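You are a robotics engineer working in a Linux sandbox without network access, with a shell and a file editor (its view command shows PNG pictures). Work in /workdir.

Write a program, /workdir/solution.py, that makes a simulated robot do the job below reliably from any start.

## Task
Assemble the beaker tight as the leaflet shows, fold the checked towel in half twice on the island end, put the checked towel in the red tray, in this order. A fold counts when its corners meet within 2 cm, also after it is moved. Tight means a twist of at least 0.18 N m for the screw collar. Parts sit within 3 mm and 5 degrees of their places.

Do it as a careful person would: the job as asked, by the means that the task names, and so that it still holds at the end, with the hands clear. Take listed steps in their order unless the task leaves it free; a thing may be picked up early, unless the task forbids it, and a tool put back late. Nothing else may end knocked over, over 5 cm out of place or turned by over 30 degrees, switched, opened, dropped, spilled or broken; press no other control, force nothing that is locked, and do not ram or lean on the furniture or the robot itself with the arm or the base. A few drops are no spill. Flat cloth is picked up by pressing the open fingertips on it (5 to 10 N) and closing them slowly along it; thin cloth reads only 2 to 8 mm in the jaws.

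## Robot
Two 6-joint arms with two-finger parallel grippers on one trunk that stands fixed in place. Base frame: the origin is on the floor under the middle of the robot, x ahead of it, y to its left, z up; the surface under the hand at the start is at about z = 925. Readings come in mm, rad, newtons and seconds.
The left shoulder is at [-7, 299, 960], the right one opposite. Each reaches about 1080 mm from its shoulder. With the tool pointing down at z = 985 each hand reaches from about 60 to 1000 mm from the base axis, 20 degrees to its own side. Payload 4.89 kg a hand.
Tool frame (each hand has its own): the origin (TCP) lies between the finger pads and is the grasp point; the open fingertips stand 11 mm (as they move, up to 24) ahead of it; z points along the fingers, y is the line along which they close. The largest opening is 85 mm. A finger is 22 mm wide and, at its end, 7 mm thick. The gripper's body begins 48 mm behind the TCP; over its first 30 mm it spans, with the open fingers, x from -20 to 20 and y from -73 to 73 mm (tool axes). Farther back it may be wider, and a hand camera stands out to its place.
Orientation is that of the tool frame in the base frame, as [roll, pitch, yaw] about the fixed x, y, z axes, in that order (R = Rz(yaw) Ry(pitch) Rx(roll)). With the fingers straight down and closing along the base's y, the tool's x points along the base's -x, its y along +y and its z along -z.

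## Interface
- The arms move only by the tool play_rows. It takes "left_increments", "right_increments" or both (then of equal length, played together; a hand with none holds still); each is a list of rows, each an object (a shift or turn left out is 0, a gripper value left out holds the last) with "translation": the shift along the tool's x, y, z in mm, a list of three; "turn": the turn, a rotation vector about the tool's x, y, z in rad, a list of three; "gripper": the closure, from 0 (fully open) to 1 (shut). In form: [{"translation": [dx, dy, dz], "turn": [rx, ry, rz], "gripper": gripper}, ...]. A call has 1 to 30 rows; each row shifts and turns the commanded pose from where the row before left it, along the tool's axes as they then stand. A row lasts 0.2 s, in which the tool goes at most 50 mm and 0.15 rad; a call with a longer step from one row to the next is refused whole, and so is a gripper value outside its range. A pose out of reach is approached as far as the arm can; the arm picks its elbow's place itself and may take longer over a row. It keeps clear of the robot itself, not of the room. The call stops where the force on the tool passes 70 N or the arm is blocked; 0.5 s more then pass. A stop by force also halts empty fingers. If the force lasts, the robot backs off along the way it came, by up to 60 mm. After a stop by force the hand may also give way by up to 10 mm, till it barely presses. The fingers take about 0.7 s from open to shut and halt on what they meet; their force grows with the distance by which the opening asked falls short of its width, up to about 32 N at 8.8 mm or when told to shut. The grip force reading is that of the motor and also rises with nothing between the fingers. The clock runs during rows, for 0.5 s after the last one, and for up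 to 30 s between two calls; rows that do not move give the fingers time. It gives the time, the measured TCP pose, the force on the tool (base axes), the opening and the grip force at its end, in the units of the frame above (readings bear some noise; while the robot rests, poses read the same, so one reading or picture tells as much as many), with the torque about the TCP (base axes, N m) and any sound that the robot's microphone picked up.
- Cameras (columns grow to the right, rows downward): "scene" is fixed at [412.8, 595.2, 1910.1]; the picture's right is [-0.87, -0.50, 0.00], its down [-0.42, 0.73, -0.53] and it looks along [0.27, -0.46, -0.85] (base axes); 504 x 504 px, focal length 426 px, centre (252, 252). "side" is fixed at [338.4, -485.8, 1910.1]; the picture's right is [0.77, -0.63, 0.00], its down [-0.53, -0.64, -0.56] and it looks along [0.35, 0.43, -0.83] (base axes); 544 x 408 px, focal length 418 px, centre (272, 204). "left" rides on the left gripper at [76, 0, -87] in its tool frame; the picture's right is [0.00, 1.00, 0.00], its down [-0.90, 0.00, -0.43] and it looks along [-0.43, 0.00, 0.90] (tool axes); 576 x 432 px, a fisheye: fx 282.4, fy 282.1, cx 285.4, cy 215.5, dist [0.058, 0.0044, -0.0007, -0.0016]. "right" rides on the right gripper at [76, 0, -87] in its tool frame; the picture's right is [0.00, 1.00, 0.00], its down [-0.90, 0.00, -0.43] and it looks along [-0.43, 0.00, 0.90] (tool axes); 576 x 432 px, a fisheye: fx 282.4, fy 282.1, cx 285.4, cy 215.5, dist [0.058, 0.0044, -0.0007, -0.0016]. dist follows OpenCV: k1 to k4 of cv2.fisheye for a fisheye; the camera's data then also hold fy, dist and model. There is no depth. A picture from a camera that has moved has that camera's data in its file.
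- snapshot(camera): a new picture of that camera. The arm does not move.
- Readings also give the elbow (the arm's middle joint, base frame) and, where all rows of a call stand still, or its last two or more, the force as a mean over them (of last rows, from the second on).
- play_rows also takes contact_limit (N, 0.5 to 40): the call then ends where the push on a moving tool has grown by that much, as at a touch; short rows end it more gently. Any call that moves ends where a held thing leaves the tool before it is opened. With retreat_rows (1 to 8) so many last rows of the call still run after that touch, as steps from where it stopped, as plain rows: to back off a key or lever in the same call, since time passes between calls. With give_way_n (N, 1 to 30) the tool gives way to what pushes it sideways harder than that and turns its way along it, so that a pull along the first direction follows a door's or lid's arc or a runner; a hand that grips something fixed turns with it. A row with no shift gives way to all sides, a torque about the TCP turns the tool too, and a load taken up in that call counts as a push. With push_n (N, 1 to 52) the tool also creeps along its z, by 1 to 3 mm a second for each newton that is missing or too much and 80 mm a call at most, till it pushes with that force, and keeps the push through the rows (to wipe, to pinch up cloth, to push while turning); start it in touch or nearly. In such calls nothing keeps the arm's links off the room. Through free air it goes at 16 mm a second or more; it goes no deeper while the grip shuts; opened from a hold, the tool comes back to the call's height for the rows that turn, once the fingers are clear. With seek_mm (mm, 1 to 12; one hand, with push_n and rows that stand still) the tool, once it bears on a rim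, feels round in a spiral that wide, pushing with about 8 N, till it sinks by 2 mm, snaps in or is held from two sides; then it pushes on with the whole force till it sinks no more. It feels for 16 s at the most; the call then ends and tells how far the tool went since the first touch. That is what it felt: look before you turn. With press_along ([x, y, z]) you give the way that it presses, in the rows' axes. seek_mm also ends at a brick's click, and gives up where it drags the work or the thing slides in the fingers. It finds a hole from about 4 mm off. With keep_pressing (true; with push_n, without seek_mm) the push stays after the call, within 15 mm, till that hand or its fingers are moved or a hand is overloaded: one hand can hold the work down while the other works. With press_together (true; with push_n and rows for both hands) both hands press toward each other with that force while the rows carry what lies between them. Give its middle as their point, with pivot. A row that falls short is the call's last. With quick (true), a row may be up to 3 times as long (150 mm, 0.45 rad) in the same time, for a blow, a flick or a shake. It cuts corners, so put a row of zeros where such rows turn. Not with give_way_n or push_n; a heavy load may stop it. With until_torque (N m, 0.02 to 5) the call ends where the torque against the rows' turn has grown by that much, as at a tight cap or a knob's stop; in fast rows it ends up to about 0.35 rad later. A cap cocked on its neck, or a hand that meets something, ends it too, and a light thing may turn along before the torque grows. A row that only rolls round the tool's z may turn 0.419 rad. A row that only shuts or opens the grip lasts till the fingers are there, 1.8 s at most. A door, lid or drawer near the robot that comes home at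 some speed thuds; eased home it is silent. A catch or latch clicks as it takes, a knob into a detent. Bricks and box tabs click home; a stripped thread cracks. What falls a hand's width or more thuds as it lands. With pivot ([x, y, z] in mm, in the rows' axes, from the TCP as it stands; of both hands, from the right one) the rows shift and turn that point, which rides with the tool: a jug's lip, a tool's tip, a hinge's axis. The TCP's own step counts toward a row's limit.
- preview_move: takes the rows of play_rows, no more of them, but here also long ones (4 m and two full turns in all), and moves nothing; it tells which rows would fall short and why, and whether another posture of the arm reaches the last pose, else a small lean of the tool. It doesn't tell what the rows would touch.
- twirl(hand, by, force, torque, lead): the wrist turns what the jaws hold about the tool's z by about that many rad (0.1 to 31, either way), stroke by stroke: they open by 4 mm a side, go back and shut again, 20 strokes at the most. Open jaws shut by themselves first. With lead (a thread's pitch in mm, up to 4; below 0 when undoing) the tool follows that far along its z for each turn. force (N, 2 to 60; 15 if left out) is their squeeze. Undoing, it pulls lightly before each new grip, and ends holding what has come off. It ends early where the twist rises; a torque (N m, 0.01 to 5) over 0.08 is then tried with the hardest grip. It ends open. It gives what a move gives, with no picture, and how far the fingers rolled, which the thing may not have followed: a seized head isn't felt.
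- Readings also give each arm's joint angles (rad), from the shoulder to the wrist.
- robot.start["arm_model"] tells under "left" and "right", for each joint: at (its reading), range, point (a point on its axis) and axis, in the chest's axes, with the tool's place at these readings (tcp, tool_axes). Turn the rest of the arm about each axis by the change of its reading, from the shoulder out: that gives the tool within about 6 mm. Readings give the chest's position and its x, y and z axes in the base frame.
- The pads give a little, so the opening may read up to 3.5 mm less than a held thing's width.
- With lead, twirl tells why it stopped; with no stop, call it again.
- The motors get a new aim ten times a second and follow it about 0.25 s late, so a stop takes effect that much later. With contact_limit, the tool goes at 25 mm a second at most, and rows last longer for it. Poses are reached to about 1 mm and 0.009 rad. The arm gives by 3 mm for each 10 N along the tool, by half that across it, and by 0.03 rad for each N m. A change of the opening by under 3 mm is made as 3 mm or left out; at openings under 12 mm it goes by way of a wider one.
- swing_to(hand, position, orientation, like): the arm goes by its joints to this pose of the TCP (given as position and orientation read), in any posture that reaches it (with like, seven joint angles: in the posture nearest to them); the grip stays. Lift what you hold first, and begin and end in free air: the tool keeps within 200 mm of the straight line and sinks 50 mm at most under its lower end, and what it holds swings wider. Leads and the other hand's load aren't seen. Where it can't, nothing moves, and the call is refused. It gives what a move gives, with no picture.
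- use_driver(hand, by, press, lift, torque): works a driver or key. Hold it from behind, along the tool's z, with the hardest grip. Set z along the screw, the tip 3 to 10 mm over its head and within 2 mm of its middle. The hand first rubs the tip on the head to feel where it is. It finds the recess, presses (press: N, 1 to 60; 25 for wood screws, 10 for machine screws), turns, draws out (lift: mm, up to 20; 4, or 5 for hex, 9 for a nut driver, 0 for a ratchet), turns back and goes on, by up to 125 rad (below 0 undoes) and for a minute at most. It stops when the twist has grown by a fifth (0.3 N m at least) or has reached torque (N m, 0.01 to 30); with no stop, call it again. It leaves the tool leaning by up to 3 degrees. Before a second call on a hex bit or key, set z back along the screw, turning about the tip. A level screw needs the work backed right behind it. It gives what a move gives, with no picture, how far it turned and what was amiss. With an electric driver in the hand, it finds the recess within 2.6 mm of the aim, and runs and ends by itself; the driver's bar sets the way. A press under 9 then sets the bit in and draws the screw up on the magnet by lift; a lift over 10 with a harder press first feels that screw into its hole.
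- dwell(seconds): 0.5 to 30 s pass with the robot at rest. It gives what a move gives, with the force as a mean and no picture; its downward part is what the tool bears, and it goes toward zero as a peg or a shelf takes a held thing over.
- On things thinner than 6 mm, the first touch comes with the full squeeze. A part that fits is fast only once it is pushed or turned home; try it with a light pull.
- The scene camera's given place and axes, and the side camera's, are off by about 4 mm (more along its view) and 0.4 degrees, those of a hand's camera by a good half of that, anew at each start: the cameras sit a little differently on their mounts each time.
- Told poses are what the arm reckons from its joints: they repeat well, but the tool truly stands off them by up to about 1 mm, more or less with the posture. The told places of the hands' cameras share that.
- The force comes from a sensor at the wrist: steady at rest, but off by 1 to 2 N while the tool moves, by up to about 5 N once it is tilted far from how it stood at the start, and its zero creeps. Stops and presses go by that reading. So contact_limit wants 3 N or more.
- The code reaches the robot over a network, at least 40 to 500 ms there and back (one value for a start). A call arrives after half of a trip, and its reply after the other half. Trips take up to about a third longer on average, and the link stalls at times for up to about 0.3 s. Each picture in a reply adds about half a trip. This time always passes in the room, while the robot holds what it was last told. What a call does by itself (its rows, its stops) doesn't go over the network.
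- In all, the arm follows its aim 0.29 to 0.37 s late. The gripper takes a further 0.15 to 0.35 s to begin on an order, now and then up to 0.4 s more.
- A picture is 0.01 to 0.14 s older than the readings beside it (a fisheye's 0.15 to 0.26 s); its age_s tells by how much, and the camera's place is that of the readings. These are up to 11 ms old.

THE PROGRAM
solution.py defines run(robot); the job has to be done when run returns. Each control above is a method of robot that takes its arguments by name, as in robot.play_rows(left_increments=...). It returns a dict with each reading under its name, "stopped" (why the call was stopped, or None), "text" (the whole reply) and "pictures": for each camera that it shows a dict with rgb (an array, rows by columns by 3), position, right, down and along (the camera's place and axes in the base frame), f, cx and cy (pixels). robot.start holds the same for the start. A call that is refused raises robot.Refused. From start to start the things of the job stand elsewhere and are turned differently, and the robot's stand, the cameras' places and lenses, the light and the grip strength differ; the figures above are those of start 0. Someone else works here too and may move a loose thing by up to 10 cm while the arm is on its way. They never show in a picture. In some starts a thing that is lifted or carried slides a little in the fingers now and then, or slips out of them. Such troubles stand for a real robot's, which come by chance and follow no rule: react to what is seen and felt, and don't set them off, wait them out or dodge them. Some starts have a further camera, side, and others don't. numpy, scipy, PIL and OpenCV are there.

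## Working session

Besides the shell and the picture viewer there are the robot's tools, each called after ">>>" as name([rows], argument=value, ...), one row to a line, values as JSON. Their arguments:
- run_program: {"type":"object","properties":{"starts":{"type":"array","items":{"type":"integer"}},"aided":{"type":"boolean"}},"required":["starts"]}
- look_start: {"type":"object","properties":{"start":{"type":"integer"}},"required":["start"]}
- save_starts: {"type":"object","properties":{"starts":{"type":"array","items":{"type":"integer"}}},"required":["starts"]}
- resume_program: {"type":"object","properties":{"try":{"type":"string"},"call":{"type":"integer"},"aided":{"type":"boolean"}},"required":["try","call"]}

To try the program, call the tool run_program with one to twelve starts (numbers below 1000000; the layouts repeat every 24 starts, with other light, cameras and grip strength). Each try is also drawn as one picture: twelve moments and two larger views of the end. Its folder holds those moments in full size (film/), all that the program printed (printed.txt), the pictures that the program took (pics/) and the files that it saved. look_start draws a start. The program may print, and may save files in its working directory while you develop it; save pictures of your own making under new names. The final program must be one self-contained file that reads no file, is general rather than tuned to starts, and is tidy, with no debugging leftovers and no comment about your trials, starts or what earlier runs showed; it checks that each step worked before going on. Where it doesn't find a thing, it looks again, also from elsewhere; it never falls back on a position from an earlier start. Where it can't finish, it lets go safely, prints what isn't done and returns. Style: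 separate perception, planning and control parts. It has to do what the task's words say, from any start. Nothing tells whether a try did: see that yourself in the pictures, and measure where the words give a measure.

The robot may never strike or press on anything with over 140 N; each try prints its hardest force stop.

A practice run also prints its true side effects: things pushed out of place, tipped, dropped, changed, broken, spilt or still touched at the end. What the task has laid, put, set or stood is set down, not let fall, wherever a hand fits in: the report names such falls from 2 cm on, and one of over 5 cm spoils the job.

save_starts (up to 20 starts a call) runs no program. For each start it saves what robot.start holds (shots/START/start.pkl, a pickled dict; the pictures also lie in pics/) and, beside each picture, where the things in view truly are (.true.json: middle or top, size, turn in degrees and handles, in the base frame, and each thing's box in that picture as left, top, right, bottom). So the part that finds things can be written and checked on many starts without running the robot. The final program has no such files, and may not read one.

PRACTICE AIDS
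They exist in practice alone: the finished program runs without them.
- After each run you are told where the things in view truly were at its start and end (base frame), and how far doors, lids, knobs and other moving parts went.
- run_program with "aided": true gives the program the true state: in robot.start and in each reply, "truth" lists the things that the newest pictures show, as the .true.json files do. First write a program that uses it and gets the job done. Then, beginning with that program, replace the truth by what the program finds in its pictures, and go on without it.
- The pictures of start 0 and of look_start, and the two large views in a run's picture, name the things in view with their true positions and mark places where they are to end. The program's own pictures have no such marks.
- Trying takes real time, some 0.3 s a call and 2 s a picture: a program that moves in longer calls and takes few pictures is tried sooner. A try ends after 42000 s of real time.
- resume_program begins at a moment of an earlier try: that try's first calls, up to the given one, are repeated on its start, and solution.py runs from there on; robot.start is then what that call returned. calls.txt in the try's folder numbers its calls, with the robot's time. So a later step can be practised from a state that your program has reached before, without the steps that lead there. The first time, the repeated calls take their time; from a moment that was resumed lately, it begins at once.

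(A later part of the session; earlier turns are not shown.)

```bash
cd /workdir && cat dev/src/a_head.py dev/src/b0_shapes.py dev/src/b1_view.py
```

```text
"""Assemble the beaker, fold the checked towel in half twice and lay it in the red tray.

Lengths are in mm, angles in rad and forces in N; places are in the base frame unless said otherwise.
The parts of the file: shapes, perception, planning, control, and the job itself.
"""
from contextlib import suppress
from dataclasses import dataclass, field
from itertools import product

import cv2
import numpy as np
from scipy import ndimage
from scipy.spatial.transform import Rotation

X, Y, Z = np.eye(3)
TABLE = 925.0


class Trouble(Exception):
    """A step that did not work."""


def unit(v):
    v = np.asarray(v, float)
    return v / (np.linalg.norm(v, axis=-1, keepdims=True) + 1e-12)


def norm(v):
    return np.linalg.norm(v, axis=-1)


def turned(rotvec):
    return cv2.Rodrigues(np.asarray(rotvec, float))[0]


def rotvec(R):
    return Rotation.from_matrix(R).as_rotvec()


def angle_between(a, b):
    return float(np.arccos(np.clip(unit(a) @ unit(b), -1, 1)))


def turn_onto(a, b):
    """The smallest rotation that takes the direction a to the direction b."""
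    axis = np.cross(a, b)
    return turned(unit(axis if norm(axis) > 1e-9 else np.cross(a, [0.6, 0.8, 0])) * angle_between(a, b))


def heading(angle):
    return np.array([np.cos(angle), np.sin(angle), 0.0])


def at_height(point, z):
    return np.array([point[0], point[1], z], float)


@dataclass
class Pose:
    p: np.ndarray
    R: np.ndarray = field(default_factory=lambda: np.eye(3))

    def __call__(self, points):
        return np.asarray(points, float) @ self.R.T + self.p

    def __matmul__(self, other):
        return Pose(self(other.p), self.R @ other.R)

    def inverse(self):
        return Pose(-self.R.T @ self.p, self.R.T)

    def shifted(self, by):
        return Pose(self.p + by, self.R)

    def toward(self, other, share):
        return Pose(self.p + share * (other.p - self.p), self.R @ turned(share * rotvec(self.R.T @ other.R)))

    @property
    def axis(self):
        return self.R[:, 2]


def pointing_down(yaw=0.0, pitch=0.0):
    """Tool axes with the camera behind the fingers as seen along yaw, and the fingers pitched forward."""
    return turned(yaw * Z) @ turned(-pitch * Y) @ np.diag([-1.0, 1.0, -1.0])


# ======================================================================================================
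# Shapes: the gripper and the things of the job, each as a list of convex pieces
# ======================================================================================================

WIDEST = 85.2
PAD_HALF_WIDTH = 11.0
PAD_THICKNESS = 7.0


def tip_ahead(opening):
    """How far the fingertips stand ahead of the TCP."""
    return float(np.interp(opening, [15, 36, 58, 72, 85], [24, 23, 20, 16.5, 10.5]))


def box(xs, ys, zs):
    return np.array([[x, y, z] for x in xs for y in ys for z in zs], float)


def gripper_pieces(opening):
    """The fingers, their links and the palm, in the tool frame."""
    gap, tip = opening / 2, tip_ahead(opening)
    pieces = [box([-30, 30], [-42, 42], [-60, -78])]
    for side in (-1, 1):
        root = box([-14, 14], side * np.array([gap - 1, gap + 16]), [tip - 39])
        pieces += [box([-PAD_HALF_WIDTH, PAD_HALF_WIDTH], side * np.array([gap, gap + PAD_THICKNESS]), [tip - 38, tip]),
                   box([-8, 8], side * np.array([gap, gap + 13]), [tip - 38, tip - 7]),
                   np.vstack([root, box([-20, 20], side * np.array([0.8 * gap, 0.4 * gap + 50]), [-46]),
                              box([-20, 20], side * np.array([10, 73]), [-68])])]
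    return pieces


def hand_points(*openings):
    """Points that span the gripper at these openings, with its wrist and its camera."""
    return np.vstack([box([-42, 100], [-42, 42], [-160, -62]), *(np.vstack(gripper_pieces(one)) for one in openings)])


def circle(radius, z, count=32):
    turn = np.linspace(0, 2 * np.pi, count, endpoint=False)
    return np.c_[radius * np.cos(turn), radius * np.sin(turn), np.full(count, z)]


WRIST = circle(145, -242)


def lathe(*profile):
    return [np.vstack([circle(*a), circle(*b)]) for a, b in zip(profile, profile[1:]) if a[1] != b[1]]


def rod(path, radius):
    """A round rod along a path that lies in the x-z plane."""
    path, section = np.array(path, float), circle(radius, 0, 12)
    across = np.cross(unit(np.gradient(path, axis=0)), Y)
    rims = [point + section[:, :1] * side + section[:, 1:2] * Y for point, side in zip(path, across)]
    return [np.vstack(pair) for pair in zip(rims, rims[1:])]


def band(inner, outer, top, bottom):
    corners = np.stack([circle(r, z) for r in (inner, outer) for z in (top, bottom)], axis=1)
    return [np.vstack([corners[k - 1], corners[k]]) for k in range(len(corners))]


def handle_path(side):
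    bend = [(43 + 14 * np.sin(a), -18.5 + 14 * np.cos(a)) for a in np.linspace(0, np.pi / 2, 4)]
    return [(side * r, 0, z) for r, z in [(29, -4.5), (39, -4.5), *bend, (56.7, -25), (56.4, -49)]]


@dataclass(eq=False)
class Shape:
    """A rigid thing. Its origin is the middle of its top, its z axis points up when it stands.

    tilts are those at which it stands or leans, toppled those at which it may lie after a fall (degrees).
    sure is the share of its outline that pictures have to confirm.
    """
    name: str
    tint: str
    pieces: list
    tilts: tuple = (0,)
    toppled: tuple = ()
    round: bool = True
    hole: float = 0.0
    sure: float = 0.42

    def __post_init__(self):
        self.points = np.unique(np.vstack(self.pieces).round(3), axis=0)
        self.height = -self.points[:, 2].min()
        self.middle = np.array([0, 0, -self.height / 2])


CUP = Shape('cup', 'teal', lathe((22.7, 0), (23.2, -20.5), (27, -20.5), (27.9, -23), (27.7, -50), (27.2, -78),
                                 (26.6, -104), (25.8, -107)), toppled=(89,), sure=0.3)
RING = Shape('handle ring', 'yellow', band(24.3, 30, 0, -8.5) + rod(handle_path(-1), 4.5) + rod(handle_path(1), 4.5),
             tilts=(0, 55), toppled=(180,), round=False)
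SPOUT = Shape('spout', 'white', lathe((5.5, 0), (7.1, -2), (7.25, -17), (12, -22), (14.5, -29.5), (22.5, -29.5),
                                      (22.5, -32), (19.3, -32), (18.2, -40)), tilts=(0, 33), toppled=(62, 119))
COLLAR = Shape('screw collar', 'teal', lathe((26.1, 0), (26.4, -7), (28.8, -7), (28.8, -21.5)),
               tilts=(0, 19), toppled=(90, 180), hole=15.2)
COVER = Shape('cover', 'clear', lathe((19, 0), (24.3, -3), (27.3, -8), (27.9, -14), (28, -44)),
              tilts=(0, 19), toppled=(90, 180))
POST = Shape('post', 'white', lathe((24, 0), (26, -2), (25.8, -53)))

# The heights of the parts' tops over that of the cup: as they are put on, and of the collar once it is tight.
SEATS = {RING: -12.0, SPOUT: 32.0, COLLAR: 13.5, COVER: 47.0}
MOUTHS = {RING: (24.0, 8.5, 20.5), SPOUT: (-18.2, 40, 8), COLLAR: (23.5, 21.5, 9), COVER: (26.5, 44, 7)}
TIGHT_COLLAR = 9.0
RING_ON_POST = 13.0
COLLAR_STEP_WIDTH, COLLAR_STEP_HEIGHT = 52.5, 7.0


# ======================================================================================================
# Perception
# ======================================================================================================


def ramp(values, low, high):
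    return np.clip((values - low) / (high - low), 0, 1)


def sample(image, uv):
    """The image's values at pixel places of any array shape."""
    flat = np.asarray(uv, np.float32).reshape(-1, 2)
    padded = np.vstack([flat, np.zeros((-len(flat) % 512, 2), np.float32)]).reshape(-1, 512, 2)
    values = cv2.remap(image, padded, None, cv2.INTER_LINEAR, borderMode=cv2.BORDER_REPLICATE)
    return values.reshape((-1,) + image.shape[2:])[:len(flat)].reshape(uv.shape[:-1] + image.shape[2:])


class View:
    """A picture of a hand camera. Colours are taken relative to that of the island's top."""

    def __init__(self, picture, tool, opening, mount=None, cast=None):
        u, _, vt = np.linalg.svd(np.array([picture['right'], picture['down'], picture['along']], float).T)
        self.tool, self.carried = tool, []
        self.camera = Pose(np.array(picture['position'], float), u @ vt) if mount is None else tool @ mount
        self.focal = np.array([picture['f'], picture['fy']])
        self.centre = np.array([picture['cx'], picture['cy']])
        self.bend = np.r_[np.array(picture['dist'])[::-1], 1]
        self.rgb = cv2.GaussianBlur(np.asarray(picture['rgb'], np.float32), (0, 0), 0.7) + 4
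        self.size = self.rgb.shape[:2]
        rows, columns = np.indices(self.size)
        margin = np.minimum.reduce([rows, columns, self.size[0] - 1 - rows, self.size[1] - 1 - columns]) < 4
        fingers = cv2.dilate(self.mask([self.tool(piece) for piece in gripper_pieces(opening)]), np.ones((7, 7)))
        self.free = (fingers == 0) & ~margin & (np.hypot(columns - self.centre[0], rows - self.centre[1]) < 300)
        self.cast = self.top_colour() if cast is None else cast
        logs = np.log(self.rgb / self.cast)
        self.red, self.blue = logs[..., 0] - logs[..., 1], logs[..., 2] - logs[..., 1]
        plain = self.free & (np.hypot(self.red, self.blue) < 0.05) & (np.abs(logs[..., 1]) < 0.5)
        self.light = logs[..., 1] - (np.median(logs[..., 1][plain]) if plain.sum() > 2000 else 0)
        r, g, b = np.moveaxis(self.rgb / self.cast, 2, 0)
        self.colour = np.dstack([0.5 * g, 1.5 * (r - g), 1.5 * (b - g)]).astype(np.float32)
        self._tints = {}

    def top_colour(self):
        """The commonest dull colour near the middle of the picture."""
        middle = np.s_[20:240, 120:-120]
        pixels = self.rgb[middle][self.free[middle]]
        chroma = np.log(pixels[:, [0, 2]] / pixels[:, [1]])
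        dull = (norm(chroma - [0.05, -0.05]) < 0.2) & (pixels.max(axis=1) < 250) & (pixels[:, 1] > 70)
        near = norm(chroma - np.median(chroma[dull], axis=0)) < 0.05
        return np.median(pixels[dull & near], axis=0)

    def project(self, points):
        local = (points - self.camera.p) @ self.camera.R
        off = np.hypot(local[..., 0], local[..., 1]) + 1e-9
        angle = np.minimum(np.arctan2(off, local[..., 2]), 1.5)
        return self.centre + self.focal * local[..., :2] * (angle * np.polyval(self.bend, angle ** 2) / off)[..., None]

    def mask(self, pieces):
        image = np.zeros(self.size, np.uint8)
        for piece in pieces:
            cv2.fillConvexPoly(image, cv2.convexHull(np.int32(np.round(16 * self.project(piece)))), 1, shift=4)
        return image

    def tint(self, name):
        """A map that rises by 1 or more from the background to a thing of that colour."""
        if name not in self._tints:
            self._tints[name] = np.float32(TINTS[name](self.red, self.blue, self.light))
        return self._tints[name]

    def sees(self, hidden=()):
        """1 where the picture shows the room; 0 at the fingers and at the given (shape, pose) pairs."""
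        covered = self.mask([pose(piece) for shape, pose in hidden for piece in shape.pieces])
        return np.float32(self.free & (cv2.dilate(covered, np.ones((5, 5))) == 0))


TINTS = {
    'teal': lambda red, blue, light: 2 * ramp(blue - red, 0.2, 0.8) * ramp(blue, -0.15, -0.05),
    'yellow': lambda red, blue, light: 2 * ramp(-blue - 1.5 * np.abs(red - 0.05), 0.2, 0.7),
    'white': lambda red, blue, light: -np.hypot(np.hypot(red, blue) / 0.08, np.minimum(light - 0.35, 0) / 0.12),
    'clear': lambda red, blue, light: -np.hypot(np.hypot(red + 0.06, blue - 0.07) / 0.025, (light - 0.15) / 0.12),
    'light': lambda red, blue, light: light / 0.25,
}


@dataclass
class Outline:
    """Points on a thing's edge as a view shows it, with the picture's direction out of the thing."""
    points: np.ndarray
    uv: np.ndarray
    outward: np.ndarray

    def only(self, keep):
        return Outline(self.points[keep], self.uv[keep], self.outward[keep])


def marked_edges(view, points, along, outward):
    uv = view.project(points)
    normal = unit(view.project(points + along) - uv) @ [[0, 1], [-1, 0]]
    flip = np.sign(np.sum(normal * (view.project(points + outward) - uv), axis=1))
    return Outline(points, uv, normal * flip[:, None])


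def outline(view, shape, pose, spacing=3.0):
    """The silhouette of a shape, with a point about every so many pixels."""
    hulls, points, normals = [], [], []
    for piece in shape.pieces:
        corners = pose(piece)
        uv = view.project(corners)
        order = cv2.convexHull(np.float32(uv), returnPoints=False)[:, 0]
        corners, uv = corners[order], uv[order]
        hulls.append(uv)
        sides = np.roll(uv, -1, axis=0) - uv
        run = np.r_[0, np.cumsum(norm(sides))]
        stops = np.arange((0.618 * len(hulls)) % 1 * spacing, run[-1], spacing)
        k = np.searchsorted(run, stops, side='right') - 1
        share = ((stops - run[k]) / norm(sides[k]))[:, None]
        points.append(corners[k] + share * (np.roll(corners, -1, axis=0)[k] - corners[k]))
        normals.append(unit(sides[k]) @ [[0, -1], [1, 0]])
    points, normals = np.vstack(points), np.vstack(normals)
    edge = Outline(points, view.project(points), normals)
    origin = np.vstack(hulls).min(axis=0) - 3
    canvas = np.zeros(np.int32(3 * (np.vstack(hulls).max(axis=0) - origin + 3))[::-1], np.uint8)
    for hull in hulls:
        cv2.fillConvexPoly(canvas, np.int32(np.round(48 * (hull - origin))), 1, shift=4)
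    outside = [sample(canvas, 3 * (edge.uv + gap * normals - origin)) == 0 for gap in (0.7, 2.0)]
    return edge.only(outside[0] & outside[1])


def hole_rim(view, shape, pose):
    rim = circle(shape.hole, 0, 24)
    facing = not -0.75 < pose.axis @ unit(view.camera.p - pose.p) < 0.3
    edge = marked_edges(view, pose(rim), unit(np.cross(Z, rim)) @ pose.R.T, -unit(rim) @ pose.R.T)
    return edge.only(np.full(len(rim), facing))


def edge_offsets(view, tint, seen, edge, reach):
    """For each outline point: how far out the picture's edge lies (pixels), how sure that is, and if it can be seen."""
    steps = np.arange(-int(4 * reach) - 5, int(4 * reach) + 6) / 2
    lines = edge.uv[:, None] + steps[:, None] * edge.outward[:, None]
    colour, tints, clear = sample(view.colour, lines), sample(tint, lines), sample(seen, lines)
    slope = norm(colour[:, 2:] - colour[:, :-2])[:, 1:-1]
    fall = np.tanh(np.maximum(tints[:, :-6] - tints[:, 6:], 0)) * (clear[:, 3:-3] > 0.5)
    before, here, after = slope[:, :-2], slope[:, 1:-1], slope[:, 2:]
    merit = fall * ((here > before) & (here >= after)) * here ** 0.4 * np.exp(-0.5 * (steps[3:-3] / reach) ** 2)
    pick = np.arange(len(merit)), merit.argmax(axis=1)
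    bulge = before[pick] - 2 * here[pick] + after[pick] - 1e-9
    offset = steps[3:-3][pick[1]] + np.clip(0.25 * (before[pick] - after[pick]) / bulge, -0.5, 0.5)
    return offset, fall[pick] * (merit[pick] > 0), clear[:, len(steps) // 2] > 0.5


def align(edges_of, pose, spread, reaches, pivot=None):
    """Move a pose till the edges that edges_of(pose) lists lie on those of the pictures.

    edges_of gives (view, tint, seen, outline) tuples. spread holds the doubt about the given pose: three shifts
    and three turns along its own axes. Returns the pose and the share of its edges that the pictures confirm.
    """
    start, change, support = pose, np.zeros(6), 0.0
    pivot = np.zeros(3) if pivot is None else pivot
    for reach in reaches:
        normal, pull, found, count = np.diag(1 / np.square(spread)), -change / np.square(spread), 0.0, 0.0
        for view, tint, seen, edge in edges_of(pose):
            if len(edge.uv) == 0:
                continue
            offset, sure, visible = edge_offsets(view, tint, seen, edge, reach)
            shift = np.stack([np.sum((view.project(edge.points + d) - edge.uv) * edge.outward, axis=1)
                              for d in start.R.T], axis=1)
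            slopes = np.c_[shift, np.cross((edge.points - pose(pivot)) @ start.R, shift)]
            weight = sure * visible / (1 + (offset / (0.6 * reach)) ** 2) ** 2 / (0.7 * reach) ** 2
            normal = normal + slopes.T @ (slopes * weight[:, None])
            pull = pull + slopes.T @ (weight * offset)
            found += np.sum(sure * visible * np.exp(-0.5 * (offset / 0.9) ** 2))
            count += visible.sum() + 0.1 * (~visible).sum()
        change = change + np.linalg.solve(normal, pull)
        R = turned(change[3:])
        pose, support = start @ Pose(change[:3] + pivot - R @ pivot, R), found / (count + 5)
    return pose, support


def calibrate(view):
    """The hand camera's pose in the tool frame, from where it shows the open finger pads."""
    gap, run = WIDEST / 2, np.linspace(-24, 4, 15)
    marks = []
    for side in (-1, 1):
        marks += [((-10.6, side * gap, z), Z, X) for z in run]
        marks += [((x, side * gap, 10.3), X, -Z) for x in np.linspace(-6, 6, 9)]
        marks += [((11.4, side * (gap + 1.2), z), Z, -side * Y) for z in run]
        marks += [((11.4, side * (gap + 6.5), z), Z, side * Y) for z in run[:10]]
        marks += [((11.4, side * (gap + y), -26.8), Y, -Z) for y in np.linspace(2.5, 5.5, 5)]
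    points, along, darker = (np.array(column, float) for column in zip(*marks))
    tint, everywhere = view.tint('light'), np.ones(view.size, np.float32)

    def edges_of(tool):
        return [(view, tint, everywhere, marked_edges(view, tool(points), along @ tool.R.T, darker @ tool.R.T))]

    def contrast(shift):
        edge = edges_of(view.tool.shifted(view.camera.R @ shift))[0][3]
        return np.tanh(sample(tint, edge.uv - 2 * edge.outward) - sample(tint, edge.uv + 2 * edge.outward)).mean()

    shifts = box(np.arange(-6, 6.1, 1.5), np.arange(-6, 6.1, 1.5), np.arange(-15, 15.1, 3))
    tool = view.tool.shifted(view.camera.R @ max(shifts, key=contrast))
    lens = (view.tool.inverse() @ view.camera).p
    tool, support = align(edges_of, tool, [3, 3, 3, 0.003, 0.003, 0.003], (3, 2, 1.5, 1, 1, 1), lens)
    return tool.inverse() @ view.camera, support
```

```bash
cd /workdir && cat dev/src/d0_hand.py dev/src/e_job.py dev/debug.py dev/xt3.py; cat dev/lib.py
```

```text
# ======================================================================================================
# Control
# ======================================================================================================

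STILL = {}


def closure(opening):
    return float(np.clip(1 - opening / WIDEST, 0, 1))


def rows_along(poses):
    return [{'translation': (a.R.T @ (b.p - a.p)).tolist(), 'turn': rotvec(a.R.T @ b.R).tolist()}
            for a, b in zip(poses, poses[1:])]


class Rig:
    """The robot: both hands, and its latest readings."""

    def __init__(self, robot):
        self.robot, self.reading, self.sounds = robot, robot.start, ''
        self.left, self.right = Hand(self, 'left'), Hand(self, 'right')

    def calibrate(self):
        self.left.calibrate(Pose(np.array([430.0, 330, 1230]), pointing_down(0, 0.15)))
        self.right.calibrate(Pose(np.array([470.0, -330, 1230]), pointing_down(0, 0.15)))

    def play(self, rows, **options):
        """Play rows, given by hand. Tells whether they ran to their end."""
        for first in range(0, max(map(len, rows.values())), 30):
            chunks = {hand.side + '_increments': some[first:first + 30] for hand, some in rows.items()}
            try:
                self.reading = self.robot.play_rows(**chunks, **options)
            except self.robot.Refused as refusal:
                raise Trouble(f'a move was refused: {refusal}') from refusal
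            self.sounds += ' '.join(line for line in self.reading['text'].splitlines() if line.startswith('heard'))
            if self.reading['stopped']:
                return False
        return True

    def follow(self, ways, step=45.0, **options):
        """Take hands through equally long lists of poses, in straight lines and in time with each other."""
        paths = {hand: [hand.pose] for hand in ways}
        for goals in zip(*ways.values()):
            legs = [(path[-1], goal) for path, goal in zip(paths.values(), goals)]
            count = max(max(norm(b.p - a.p) / step, norm(rotvec(a.R.T @ b.R)) / 0.12) for a, b in legs) // 1 + 1
            for path, (a, b) in zip(paths.values(), legs):
                path += [a.toward(b, share) for share in np.arange(1, count + 1) / count]
        return self.play({hand: rows_along(path) + [STILL] for hand, path in paths.items()}, **options)

    def set_openings(self, hands, opening):
        self.play({hand: [{'gripper': closure(opening)}] for hand in hands})


class Hand:
    """One arm with its gripper and its camera."""

    def __init__(self, rig, side):
        self.rig, self.side, self.arm = rig, side, ArmModel(rig.reading, side)
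        self.mount = self.cast = None

    def read(self, name):
        return np.array(self.rig.reading[f'{self.side}_{name}'], float)

    @property
    def pose(self):
        return Pose(self.read('position'), Rotation.from_euler('xyz', self.read('orientation')).as_matrix())

    @property
    def opening(self):
        return float(self.read('grip_width'))

    @property
    def joints(self):
        return self.read('joint angles')[self.arm.used]

    def tipping(self, way):
        """How much more the fingertip on that side bears than the other one."""
        moment = 1000 * self.read('moment') - np.cross(tip_ahead(self.opening) * self.pose.axis, self.read('ft_force'))
        return float(moment @ np.cross(way, Z)) / (self.opening / 2 + 3)

    def play(self, rows, **options):
        return self.rig.play({self: rows}, **options)

    def move(self, *poses, step=45.0, **options):
        return self.rig.follow({self: poses}, step, **options)

    def rise(self, distance):
        return self.move(self.pose.shifted(distance * Z), step=20)

    def trim(self, goal):
        """Take up what a move has left over."""
        for _ in range(3):
            if norm(goal.p - self.pose.p) > 0.3 or norm(rotvec(goal.R.T @ self.pose.R)) > 0.004:
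                self.move(goal)

    def travel(self, goal, height=0.0, step=45.0):
        """Go to a pose by way of a height, turning the way that the joints allow and coming down slowly."""
        start, ends = self.pose, (self.joints, self.arm.solve(goal, 0.05))
        if ends[1] is None:
            raise Trouble('a pose is out of reach')
        first, last = (at_height(pose.p, max(pose.p[2], height)) for pose in (start, goal))
        while last[2] > goal.p[2] and self.arm.solve(Pose(last, goal.R), 0.05) is None:
            last = last + 15 * unit(at_height(self.arm.points[0] - last, 0))
        turning = np.abs(ends[1] - ends[0])[[0, -1]].sum() + angle_between(start.axis, goal.axis)
        shares = np.linspace(0, 1, int(max(norm(last - first) / step, turning / 0.13)) + 2)
        turns = [Rotation.from_matrix(self.arm.forward(ends[0] + s * (ends[1] - ends[0]))[0].R) for s in shares]
        across = [Pose(first + s * (last - first), R.as_matrix()) for s, R in zip(shares[1:-1], turns[1:-1])]
        count = int(norm(last - goal.p) / (18 if lean_of(goal) < 0.7 else 10)) + 2
        down = [Pose(place, goal.R) for place in np.linspace(last, goal.p, count)]
        if not self.move(Pose(first, start.R), *across, *down, step=step):
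            raise Trouble('a move was stopped: ' + self.rig.reading['stopped'])

    def go(self, goal, obstacles, carried=None, step=45.0, least=0.0):
        """Travel to a pose over whatever stands in the way; carried are the points of a load, in the tool frame."""
        bodies = [hand_points(self.opening), WRIST] + ([] if carried is None else [carried])
        self.travel(goal, max(least, *(cruising_height(self.pose, goal, body, obstacles) for body in bodies)), step)

    def press(self, force, count=6):
        """Press straight down, for so many rows. The push stays on until the next one changes it."""
        self.play([STILL] * count, push_n=force, press_along=list(self.pose.R.T @ -Z))

    def ease(self):
        self.press(1, 8)

    def set_opening(self, opening):
        self.rig.set_openings([self], opening)

    def look(self):
        self.play([STILL])
        picture = self.rig.robot.snapshot(camera=self.side)['pictures'][self.side]
        return View(picture, self.pose, self.opening, self.mount, self.cast)

    def calibrate(self, goal):
        """Learn the camera's mounting and colours, over the bare island."""
        self.set_opening(WIDEST)
        for back in (0, 40, 80):
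            self.travel(goal.shifted(-back * X), self.pose.p[2])
            view = self.look()
            mount, support = calibrate(view)
            if support > 0.6:
                self.mount, self.cast = mount, view.cast
                return
        raise Trouble(f'the {self.side} camera does not show its fingers')


# ======================================================================================================
# The job
# ======================================================================================================

def attempt(step, otherwise):
    """Do a step; where it fails, print what is left undone. Tells whether it worked."""
    try:
        step()
    except Exception as trouble:
        print(f'Not done: {otherwise} ({trouble}).')
        DEBUG(traceback.format_exc())
        return False
    return True


def run(robot):
    rig, scene = Rig(robot), Scene()
    assembler, folder = Assembler(rig.right, scene), Folder(rig, scene)
    if not attempt(rig.calibrate, 'the beaker and the towel are untouched'):
        return
    if not attempt(assembler.assemble, 'the beaker is not assembled'):
        attempt(assembler.abandon, 'a part of the beaker is not put down')
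    if not attempt(folder.finish, 'the towel is not folded twice and in the tray'):
        attempt(folder.put_back, 'the towel is not put down')
    attempt(folder.stand_clear, 'the hands are not parked')


# ---- development hooks (not part of the final program)
import pickle, time, traceback, functools, os
np.set_printoptions(precision=1, suppress=True, linewidth=200)
_LOG = open('log.txt', 'w'); _T = {}; _STATE = {'n': 0, 'rig': None, 'scene': None}; _CHECK = {}
_NAMES = {'cup': 'beaker cup', 'handle ring': 'handle ring', 'spout': 'spout', 'screw collar': 'screw collar', 'cover': 'spout cover'}
def _fmt(a):
    if isinstance(a, (float, np.floating)): return f'{a:.2f}'
    if isinstance(a, Pose): return f'{a.p} tilt {np.degrees(angle_between(a.axis, Z)):.0f}'
    if isinstance(a, Shape): return a.name
    if isinstance(a, Cloth): return f'{a.corners[:, :2].round().astype(int).tolist()} size {a.size} fill {a.fill:.2f} stray {a.stray:.0f} whole {a.whole}'
    if isinstance(a, Quad): return f'{a.corners[:, :2].round().astype(int).tolist()}'
    if isinstance(a, (tuple, list)): return '(' + ', '.join(_fmt(x) for x in a[:6]) + ')'
    if isinstance(a, Hand): return a.side
    if isinstance(a, (View, Grip)): return type(a).__name__
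    return str(a)[:160]
def DEBUG(*a):
    rig = _STATE['rig']
    print(f"{_STATE['n']:4} {rig.reading['time'] if rig else 0:6.1f}", *[_fmt(x) for x in a], file=_LOG, flush=True)
def _err(shape, pose):
    t = _T.get(_NAMES.get(shape.name))
    if not t or pose is None: return ''
    return f"err {pose([0, 0, -27 if shape is RING else -shape.height / 2]) - t['centre']} truetilt {t['tilt']}"
class _Spy:
    def __init__(s, robot): s.robot, s.start, s.Refused = robot, robot.start, robot.Refused
    def __getattr__(s, name):
        def call(**k):
            r = getattr(s.robot, name)(**k); _STATE['n'] += 1
            if name == 'snapshot':
                for t in r.get('truth') or []: _T[t['name']] = t
            else:
                heard = [l for l in r['text'].splitlines() if l.startswith('heard')]
                stop = r['stopped'] if r['stopped'] and 'as much as was asked' not in r['stopped'] else ''
                if heard or stop: DEBUG('  !!', stop[:90], *heard)
                if k.get('push_n', 0) > 30 and not k['right_increments'][0] == {}: DEBUG('    twist', r['right_moment'][2], 'z', r['right_position'][2])
            return r
        return call
def _wrap(cls, name, after=None):
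    f = getattr(cls, name, None)
    if f is None: return
    @functools.wraps(f)
    def g(s, *a, **k):
        try: r = f(s, *a, **k)
        except Trouble as e:
            if not getattr(e, 'told', 0): DEBUG('TROUBLE in', name, e); e.told = 1
            raise
        if after: after(s, r, *a, **k)
        else: DEBUG(name, *a, '->', r)
        return r
    setattr(cls, name, g)
_SHAPES = {s.name: s for s in (CUP, RING, SPOUT, COLLAR, COVER, POST)}
def _plain(a):
    if isinstance(a, Shape): return ('@Shape', a.name)
    if isinstance(a, (Pose, Quad)): return ('@obj', type(a).__name__, _plain(vars(a)))
    if isinstance(a, dict): return ('@dict', [(_plain(k), _plain(v)) for k, v in a.items()])
    if isinstance(a, list): return [_plain(x) for x in a]
    return a
def _back(a):
    if isinstance(a, tuple) and a and isinstance(a[0], str):
        if a[0] == '@Shape': return _SHAPES[a[1]]
        if a[0] == '@obj': return globals()[a[1]](**_back(a[2]))
        if a[0] == '@dict': return {_back(k): _back(v) for k, v in a[1]}
    return [_back(x) for x in a] if isinstance(a, list) else a
def CHECK(tag):
    rig = _STATE['rig']
    _CHECK[_STATE['n']] = _plain(dict(scene=vars(_STATE['scene']), start={k: v for k, v in _STATE['start'].items() if k not in ('pictures', 'truth')},
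                                      hands={h.side: [h.mount, h.cast] for h in (rig.left, rig.right)}))
    pickle.dump(_CHECK, open('check.pkl', 'wb')); DEBUG('== CHECK', tag)
def RESUME(robot, folder=None, n=None):
    """dev/resume.txt: try folder and call number"""
    if folder is None: folder, n = open('/workdir/dev/resume.txt').read().split()
    checks = pickle.load(open(f'/workdir/runs/{folder}/check.pkl', 'rb'))
    state = _back(checks[max(k for k in checks if k <= int(n))])
    now, robot.start = robot.start, state['start']
    rig, scene = Rig(robot), Scene()
    rig.reading = now; _STATE['n'] = int(n); vars(scene).update(state['scene'])
    for h in (rig.left, rig.right): h.mount, h.cast = state['hands'][h.side]
    return rig, scene
def _hook(cls, key):
    init = cls.__init__
    def g(s, *a):
        init(s, *a); _STATE[key] = s
        if key == 'rig': _STATE['start'] = a[0].start
    cls.__init__ = g
_hook(Rig, 'rig'); _hook(Scene, 'scene')
_VIEWS = []
def _looked(s, v):
    v.n = _STATE['n']
    _VIEWS.append(dict(n=v.n, side=s.side, tool=(v.tool.p, v.tool.R), opening=s.opening, mount=None if s.mount is None else (s.mount.p, s.mount.R), cast=s.cast, truth=dict(_T)))
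_wrap(Hand, 'look', _looked)
def _found(tag):
    def log(s, fits, *a, **k):
        r = _STATE['scene'].likeliest(s.shape, fits)
        DEBUG(tag, s.shape, *r, r[0] and _STATE['scene'].merit(s.shape, *r), _err(s.shape, r[0]))
    return log
_wrap(Finder, 'search', _found('  search')); _wrap(Finder, 'follow', _found('  follow'))
_wrap(Finder, 'support', lambda s, r, p: DEBUG('  support', s.shape, r, _err(s.shape, p)))
_wrap(Finder, 'refine_held', lambda s, r, p, tool, *a, **k: DEBUG('  held', s.shape, r[1], 'moved', tool.R.T @ (r[0](s.shape.middle) - p(s.shape.middle)), np.degrees(tool.R.T @ rotvec(r[0].R @ p.R.T)), _err(s.shape, r[0])))
_settled = Finder.settled
def _settled_log(s, pose):
    import sys
    r = _settled(s, pose)
    if sys._getframe(1).f_code.co_name == 'sits': DEBUG('  sits', s.shape, r[1], 'off', r[0].p - pose.p, 'tilt', np.degrees(angle_between(r[0].axis, Z)), _err(s.shape, r[0]))
    return r
Finder.settled = _settled_log
_wrap(Handler, 'take', lambda s, r, shape, *a, **k: DEBUG('take', shape, 'opening', s.hand.opening, 'lean', np.degrees(angle_between(s.hand.pose.axis, -Z)), 'Fz', s.hand.read('ft_force')[2]))
_wrap(Handler, 'release', lambda s, r: DEBUG('  released; Fz', s.hand.read('ft_force')[2]))
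_wrap(Handler, 'fetch', lambda *a: None)
_wrap(Handler, 'put_down', lambda s, r, t: DEBUG('put down', t))
_wrap(Handler, 'lower_onto', lambda s, r, *a, **k: DEBUG('  lowered', r))
for _n in ('survey', 'stand_cup_aside', 'fit', 'tighten', 'close_cover'):
    _wrap(Assembler, _n, lambda s, r, *a, _n=_n: CHECK(_n + ' ' + ' '.join(map(_fmt, a))))
if 'Folder' in globals(): exec(open('/workdir/dev/debug_towel.py').read())
_run = run
def run(robot):
    t0 = time.time()
    try: _run(_Spy(robot))
    except Exception: DEBUG('CRASH'); traceback.print_exc(file=_LOG); print(traceback.format_exc().splitlines()[-1])
    DEBUG('end; real s', time.time() - t0)
    pickle.dump(_VIEWS, open('views.pkl', 'wb'))

def run(robot):
    """cup aside, first fold, then pinch and undo a few times, then the second fold"""
    rig, scene = Rig(robot), Scene()
    rig.calibrate()
    job = Assembler(rig.right, scene); job.survey()
    for _ in range(4):
        with suppress(Trouble): job.stand_cup_aside(); break
    folder = Folder(rig, scene); folder.LEAST_OPENING = {1: (0.8, 0.8), 2: (2, 2)}
    folder.fold_away(folder.survey()); towel = folder.survey(); hand = rig.left; folder.park(rig.right)
    for k in range(4):
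        pinch = Pinch(towel.corners[1], towel.leftward, -towel.forward, towel.size[0] / 2 - 5, 1, 50, 2)
        folder.pinch({hand: pinch}); hand.look(); DEBUG('shut', _towel())
        openings = np.r_[5, np.linspace(12, 56, 9)]
        rows = rows_along([pinch.astride(0, w) for w in openings])
        hand.play([dict(row, gripper=closure(w)) for row, w in zip(rows, openings[1:])] + [STILL] * 3, push_n=6)
        hand.rise(100); hand.look(); DEBUG('undone', _towel())
    folder.fold_across(folder.survey()); folder.survey()
import pickle,time,sys,glob
sys.path[:0]=['/workdir']
from montage import montage
for f in sorted(glob.glob('/workdir/dev/src/[abc]*.py')): exec(compile(open(f).read(),f,'exec'))
np.set_printoptions(precision=2,suppress=True,linewidth=170)
I=Pose(np.zeros(3))
STARTS=(0,1,2,3,4,5,6,7,8,9,10,12)
def data(s): return pickle.load(open(f'/workdir/runs/017_start{s}/data.pkl','rb'))
def bgr(v,k=1): 
    im=np.clip(v.rgb[:,:,::-1]-4,0,255).astype(np.uint8)
    return cv2.resize(im,None,fx=k,fy=k,interpolation=cv2.INTER_CUBIC) if k!=1 else im
def overlay(v,shape,pose,half=55,k=3,col=(0,0,255)):
    im=bgr(v,k); e=outline(v,shape,pose)
    for u in e.uv: cv2.circle(im,tuple(np.int32((u+.5)*k)),1,col,-1)
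    c=np.int32(v.project(pose(shape.middle))*k); h=half*k
    im=cv2.copyMakeBorder(im,h,h,h,h,0); c=np.clip(c,0,[576*k,432*k])
    return im[c[1]:c[1]+2*h,c[0]:c[0]+2*h]
def views_of(D,side='right'):
    d=[d for d in D if d['side']==side and d['tag']=='start'][0]
    v=View(d['pic'],Pose(d['p'],d['R']),d['width']); mount,_=calibrate(v)
    d=[d for d in D if d['side']==side and d['tag'] in('over','towel')][0]
    cast=v.cast
    return [(d['tag'],View(d['pic'],Pose(d['p'],d['R']),d['width'],mount,cast)) for d in D if d['side']==side]
NAMES={'cup':'beaker cup','handle ring':'handle ring','spout':'spout','screw collar':'screw collar','cover':'spout cover'}
import json
from PIL import Image
sys.path[:0]=['/workdir/dev']
from pics import looks
def run_views(run):
    for n,(v,f) in looks(run).items():
        if v['mount'] is None: continue
        pic=json.load(open(f[:-4]+'.json')); 
        def make(v=v,f=f,pic=pic):
            pic['rgb']=np.array(Image.open(f).convert('RGB'))
            return View(pic,Pose(*v['tool']),v['opening'],Pose(*v['mount']),v['cast'])
        yield n,v,make
EDGES=[275,325,275,375,325,325,275,375,375,275,325,325,275,325]
_src=open('/workdir/dev/debug.py').read()
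exec(_src[_src.index('_SHAPES ='):_src.index('def CHECK')])
def scene_at(run,n):
    checks=pickle.load(open(f'/workdir/runs/{run}/check.pkl','rb')); st=_back(checks[max(k for k in checks if k<=n)])
    sc=Scene(); vars(sc).update(st['scene']); return sc, ArmModel(st['start'],'right'), st
```

```bash
cd /workdir && cat dev/t39.py; cat dev/debug_towel.py; cat dev/sum.py; cat lg.sh; ./lg.sh 069_start30 200 | head -20
```

```text
import os
exec(open('/workdir/dev/lib.py').read())
ims=[]
for tag,k in (('shut',0),('undone',0),('shut',1)):
  row=[]
  for s in (25,28,32,37,49,50):
    d=f'/workdir/runs/070_start{s}'; lines=open(d+'/log.txt').read().splitlines()
    L={n:(v,m) for n,v,m in run_views(d.split('/')[-1])}
    n=[int(l.split()[0]) for l in lines if l[12:].startswith(tag)][k]
    w=[l for l in lines if l[12:].startswith('pinch left')][k].split()[4]
    im=bgr(L[n][1]())[0:400,158:418].copy()
    row.append(cv2.putText(im,f'{s} {tag} {w}',(5,18),0,.6,(0,0,255),2))
  ims.append(np.hstack(row))
cv2.imwrite('/workdir/v/a.png',np.vstack(ims))
def _towel():
    t = _T.get('checked towel')
    if not t: return ''
    C = np.array(t['own_corners']); d = lambda a, b: round(float(norm(C[a] - C[b])))
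    return f"true {C[3].round().astype(int).tolist()} {(C[:3] - C[3]).round().astype(int).tolist()} d03 {d(0,3)} d12 {d(1,2)} max {max(d(a, b) for a in range(4) for b in range(4))} top {t['top_z']}"
_wrap(Folder, 'survey', lambda s, r, *a, **k: (DEBUG('survey folds', r.folds, r, r.corners[0, 2] - TABLE), DEBUG('   ', _towel()), CHECK('towel')))
_wrap(Folder, 'pinch', lambda s, r, p, *a, **k: DEBUG('pinch', *[x for h in p for x in (h, h.opening, h.pose(24 * Z) - TABLE * Z)]))
_wrap(Folder, 'carry', lambda s, r, p, *a, **k: DEBUG('  carry', *[x for h in p for x in (h.opening, h.pose(24 * Z) - TABLE * Z)]))
for _n in ('fold_away', 'fold_across', 'lay_in_tray'): _wrap(Folder, _n, lambda *a, **k: None)
_wrap(Folder, 'locate_edge', lambda s, r: DEBUG('edge', s.edge))
_wrap(Folder, 'slide', lambda s, r, p: DEBUG('  slide', p[0].p, p[-1].p))
_wrap(Folder, 'bring_to_edge', lambda s, r, t: DEBUG('at edge', s.edge, r, _towel()))
_wrap(Folder, 'take_by_faces', lambda s, r, c: DEBUG('faces', s.rig.left.opening, s.rig.left.read('ft_force')))
_find_towel = find_towel
def find_towel(views, *a, **k):
    r = _find_towel(views, *a, **k)
    if len(views) == 1: DEBUG('  towel', r and r.folds, r)
    return r
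_find_corner = find_corner
def find_corner(views, corner, *a):
    r = _find_corner(views, corner, *a)
    t = _T.get('checked towel'); near = ''
    if t and r is not None:
        C = np.array(t['own_corners']); near = (r - C[np.argmin(norm(C - r) + 3 * C[:, 2])])
    DEBUG('  corner', corner[:2], '->', None if r is None else r[:2], 'err', near); return r
_find_tray = find_tray
def find_tray(*a):
    r = _find_tray(*a); t = _T.get('red tray')
    DEBUG('  tray', r and r.size, 'err', r and t and (r.centre - t['centre'])[:2]); return r
"""sum.py NNN : short summary of full runs"""
import sys, glob, re
for d in sorted(glob.glob(f'/workdir/runs/{sys.argv[1]}_start*'), key=lambda d: int(d.split('start')[1])):
    L = open(d + '/log.txt').read().splitlines(); out = []
    for l in L:
        n = l[:4].strip(); t = l[12:].strip()
        if 'TROUBLE' in l or 'CRASH' in l or 'Error' in l: out.append(f'[{n} {t[:90]}]')
        elif t.startswith('!!') and 'heard' not in t and 'push on' not in t and 'torque' not in t and 'touch' not in t: out.append(f'({n} {t[3:75]})')
        elif t.startswith('survey folds'): out.append('f' + t.split()[2])
        elif t.startswith('true') and 'max' in t: m = re.search(r'd03 (\d+) d12 (\d+) max (\d+) top (\d+)', t); out.append('/'.join(m.groups()[1:]))
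        elif t.startswith('pinch'): out.append('p' + ','.join(re.findall(r'(?:left|right) ([\d.]+)', t)))
        elif t.startswith('faces'): out.append('F' + t.split()[1])
        elif t.startswith('end;'): out.append(t)
    print(d.split('/')[-1], *out)
#!/bin/sh
grep -v "^ *File\|^    [a-zA-Z^~]\|Traceback\|^ *[\^~]*$" /workdir/runs/$1*/log.txt | cut -c1-${2:-150}
  17   25.9 forced retry
  23   33.5   tray [280.9 229.4] err [ 3.4 -8.6]
  29   40.5   tray [288.7 214.8] err [-4.1 -4.7]
  29   40.5 survey folds None [[549, -295], [844, -269], [841, 104], [556, 109]] size [290.5 389.3] fill 1.00 stray 3 whole True 2.00
  29   40.5     true [848, 117, 926] [[-297, 1, 0], [-298, -411, 0], [2, -411, 0]] d03 297 d12 300 max 509 top 939.0
  29   40.5 == CHECK towel
  29   40.5 CRASH
<run_path>.Trouble: the towel lies crumpled
  29   40.5 end; real s 41.87
```

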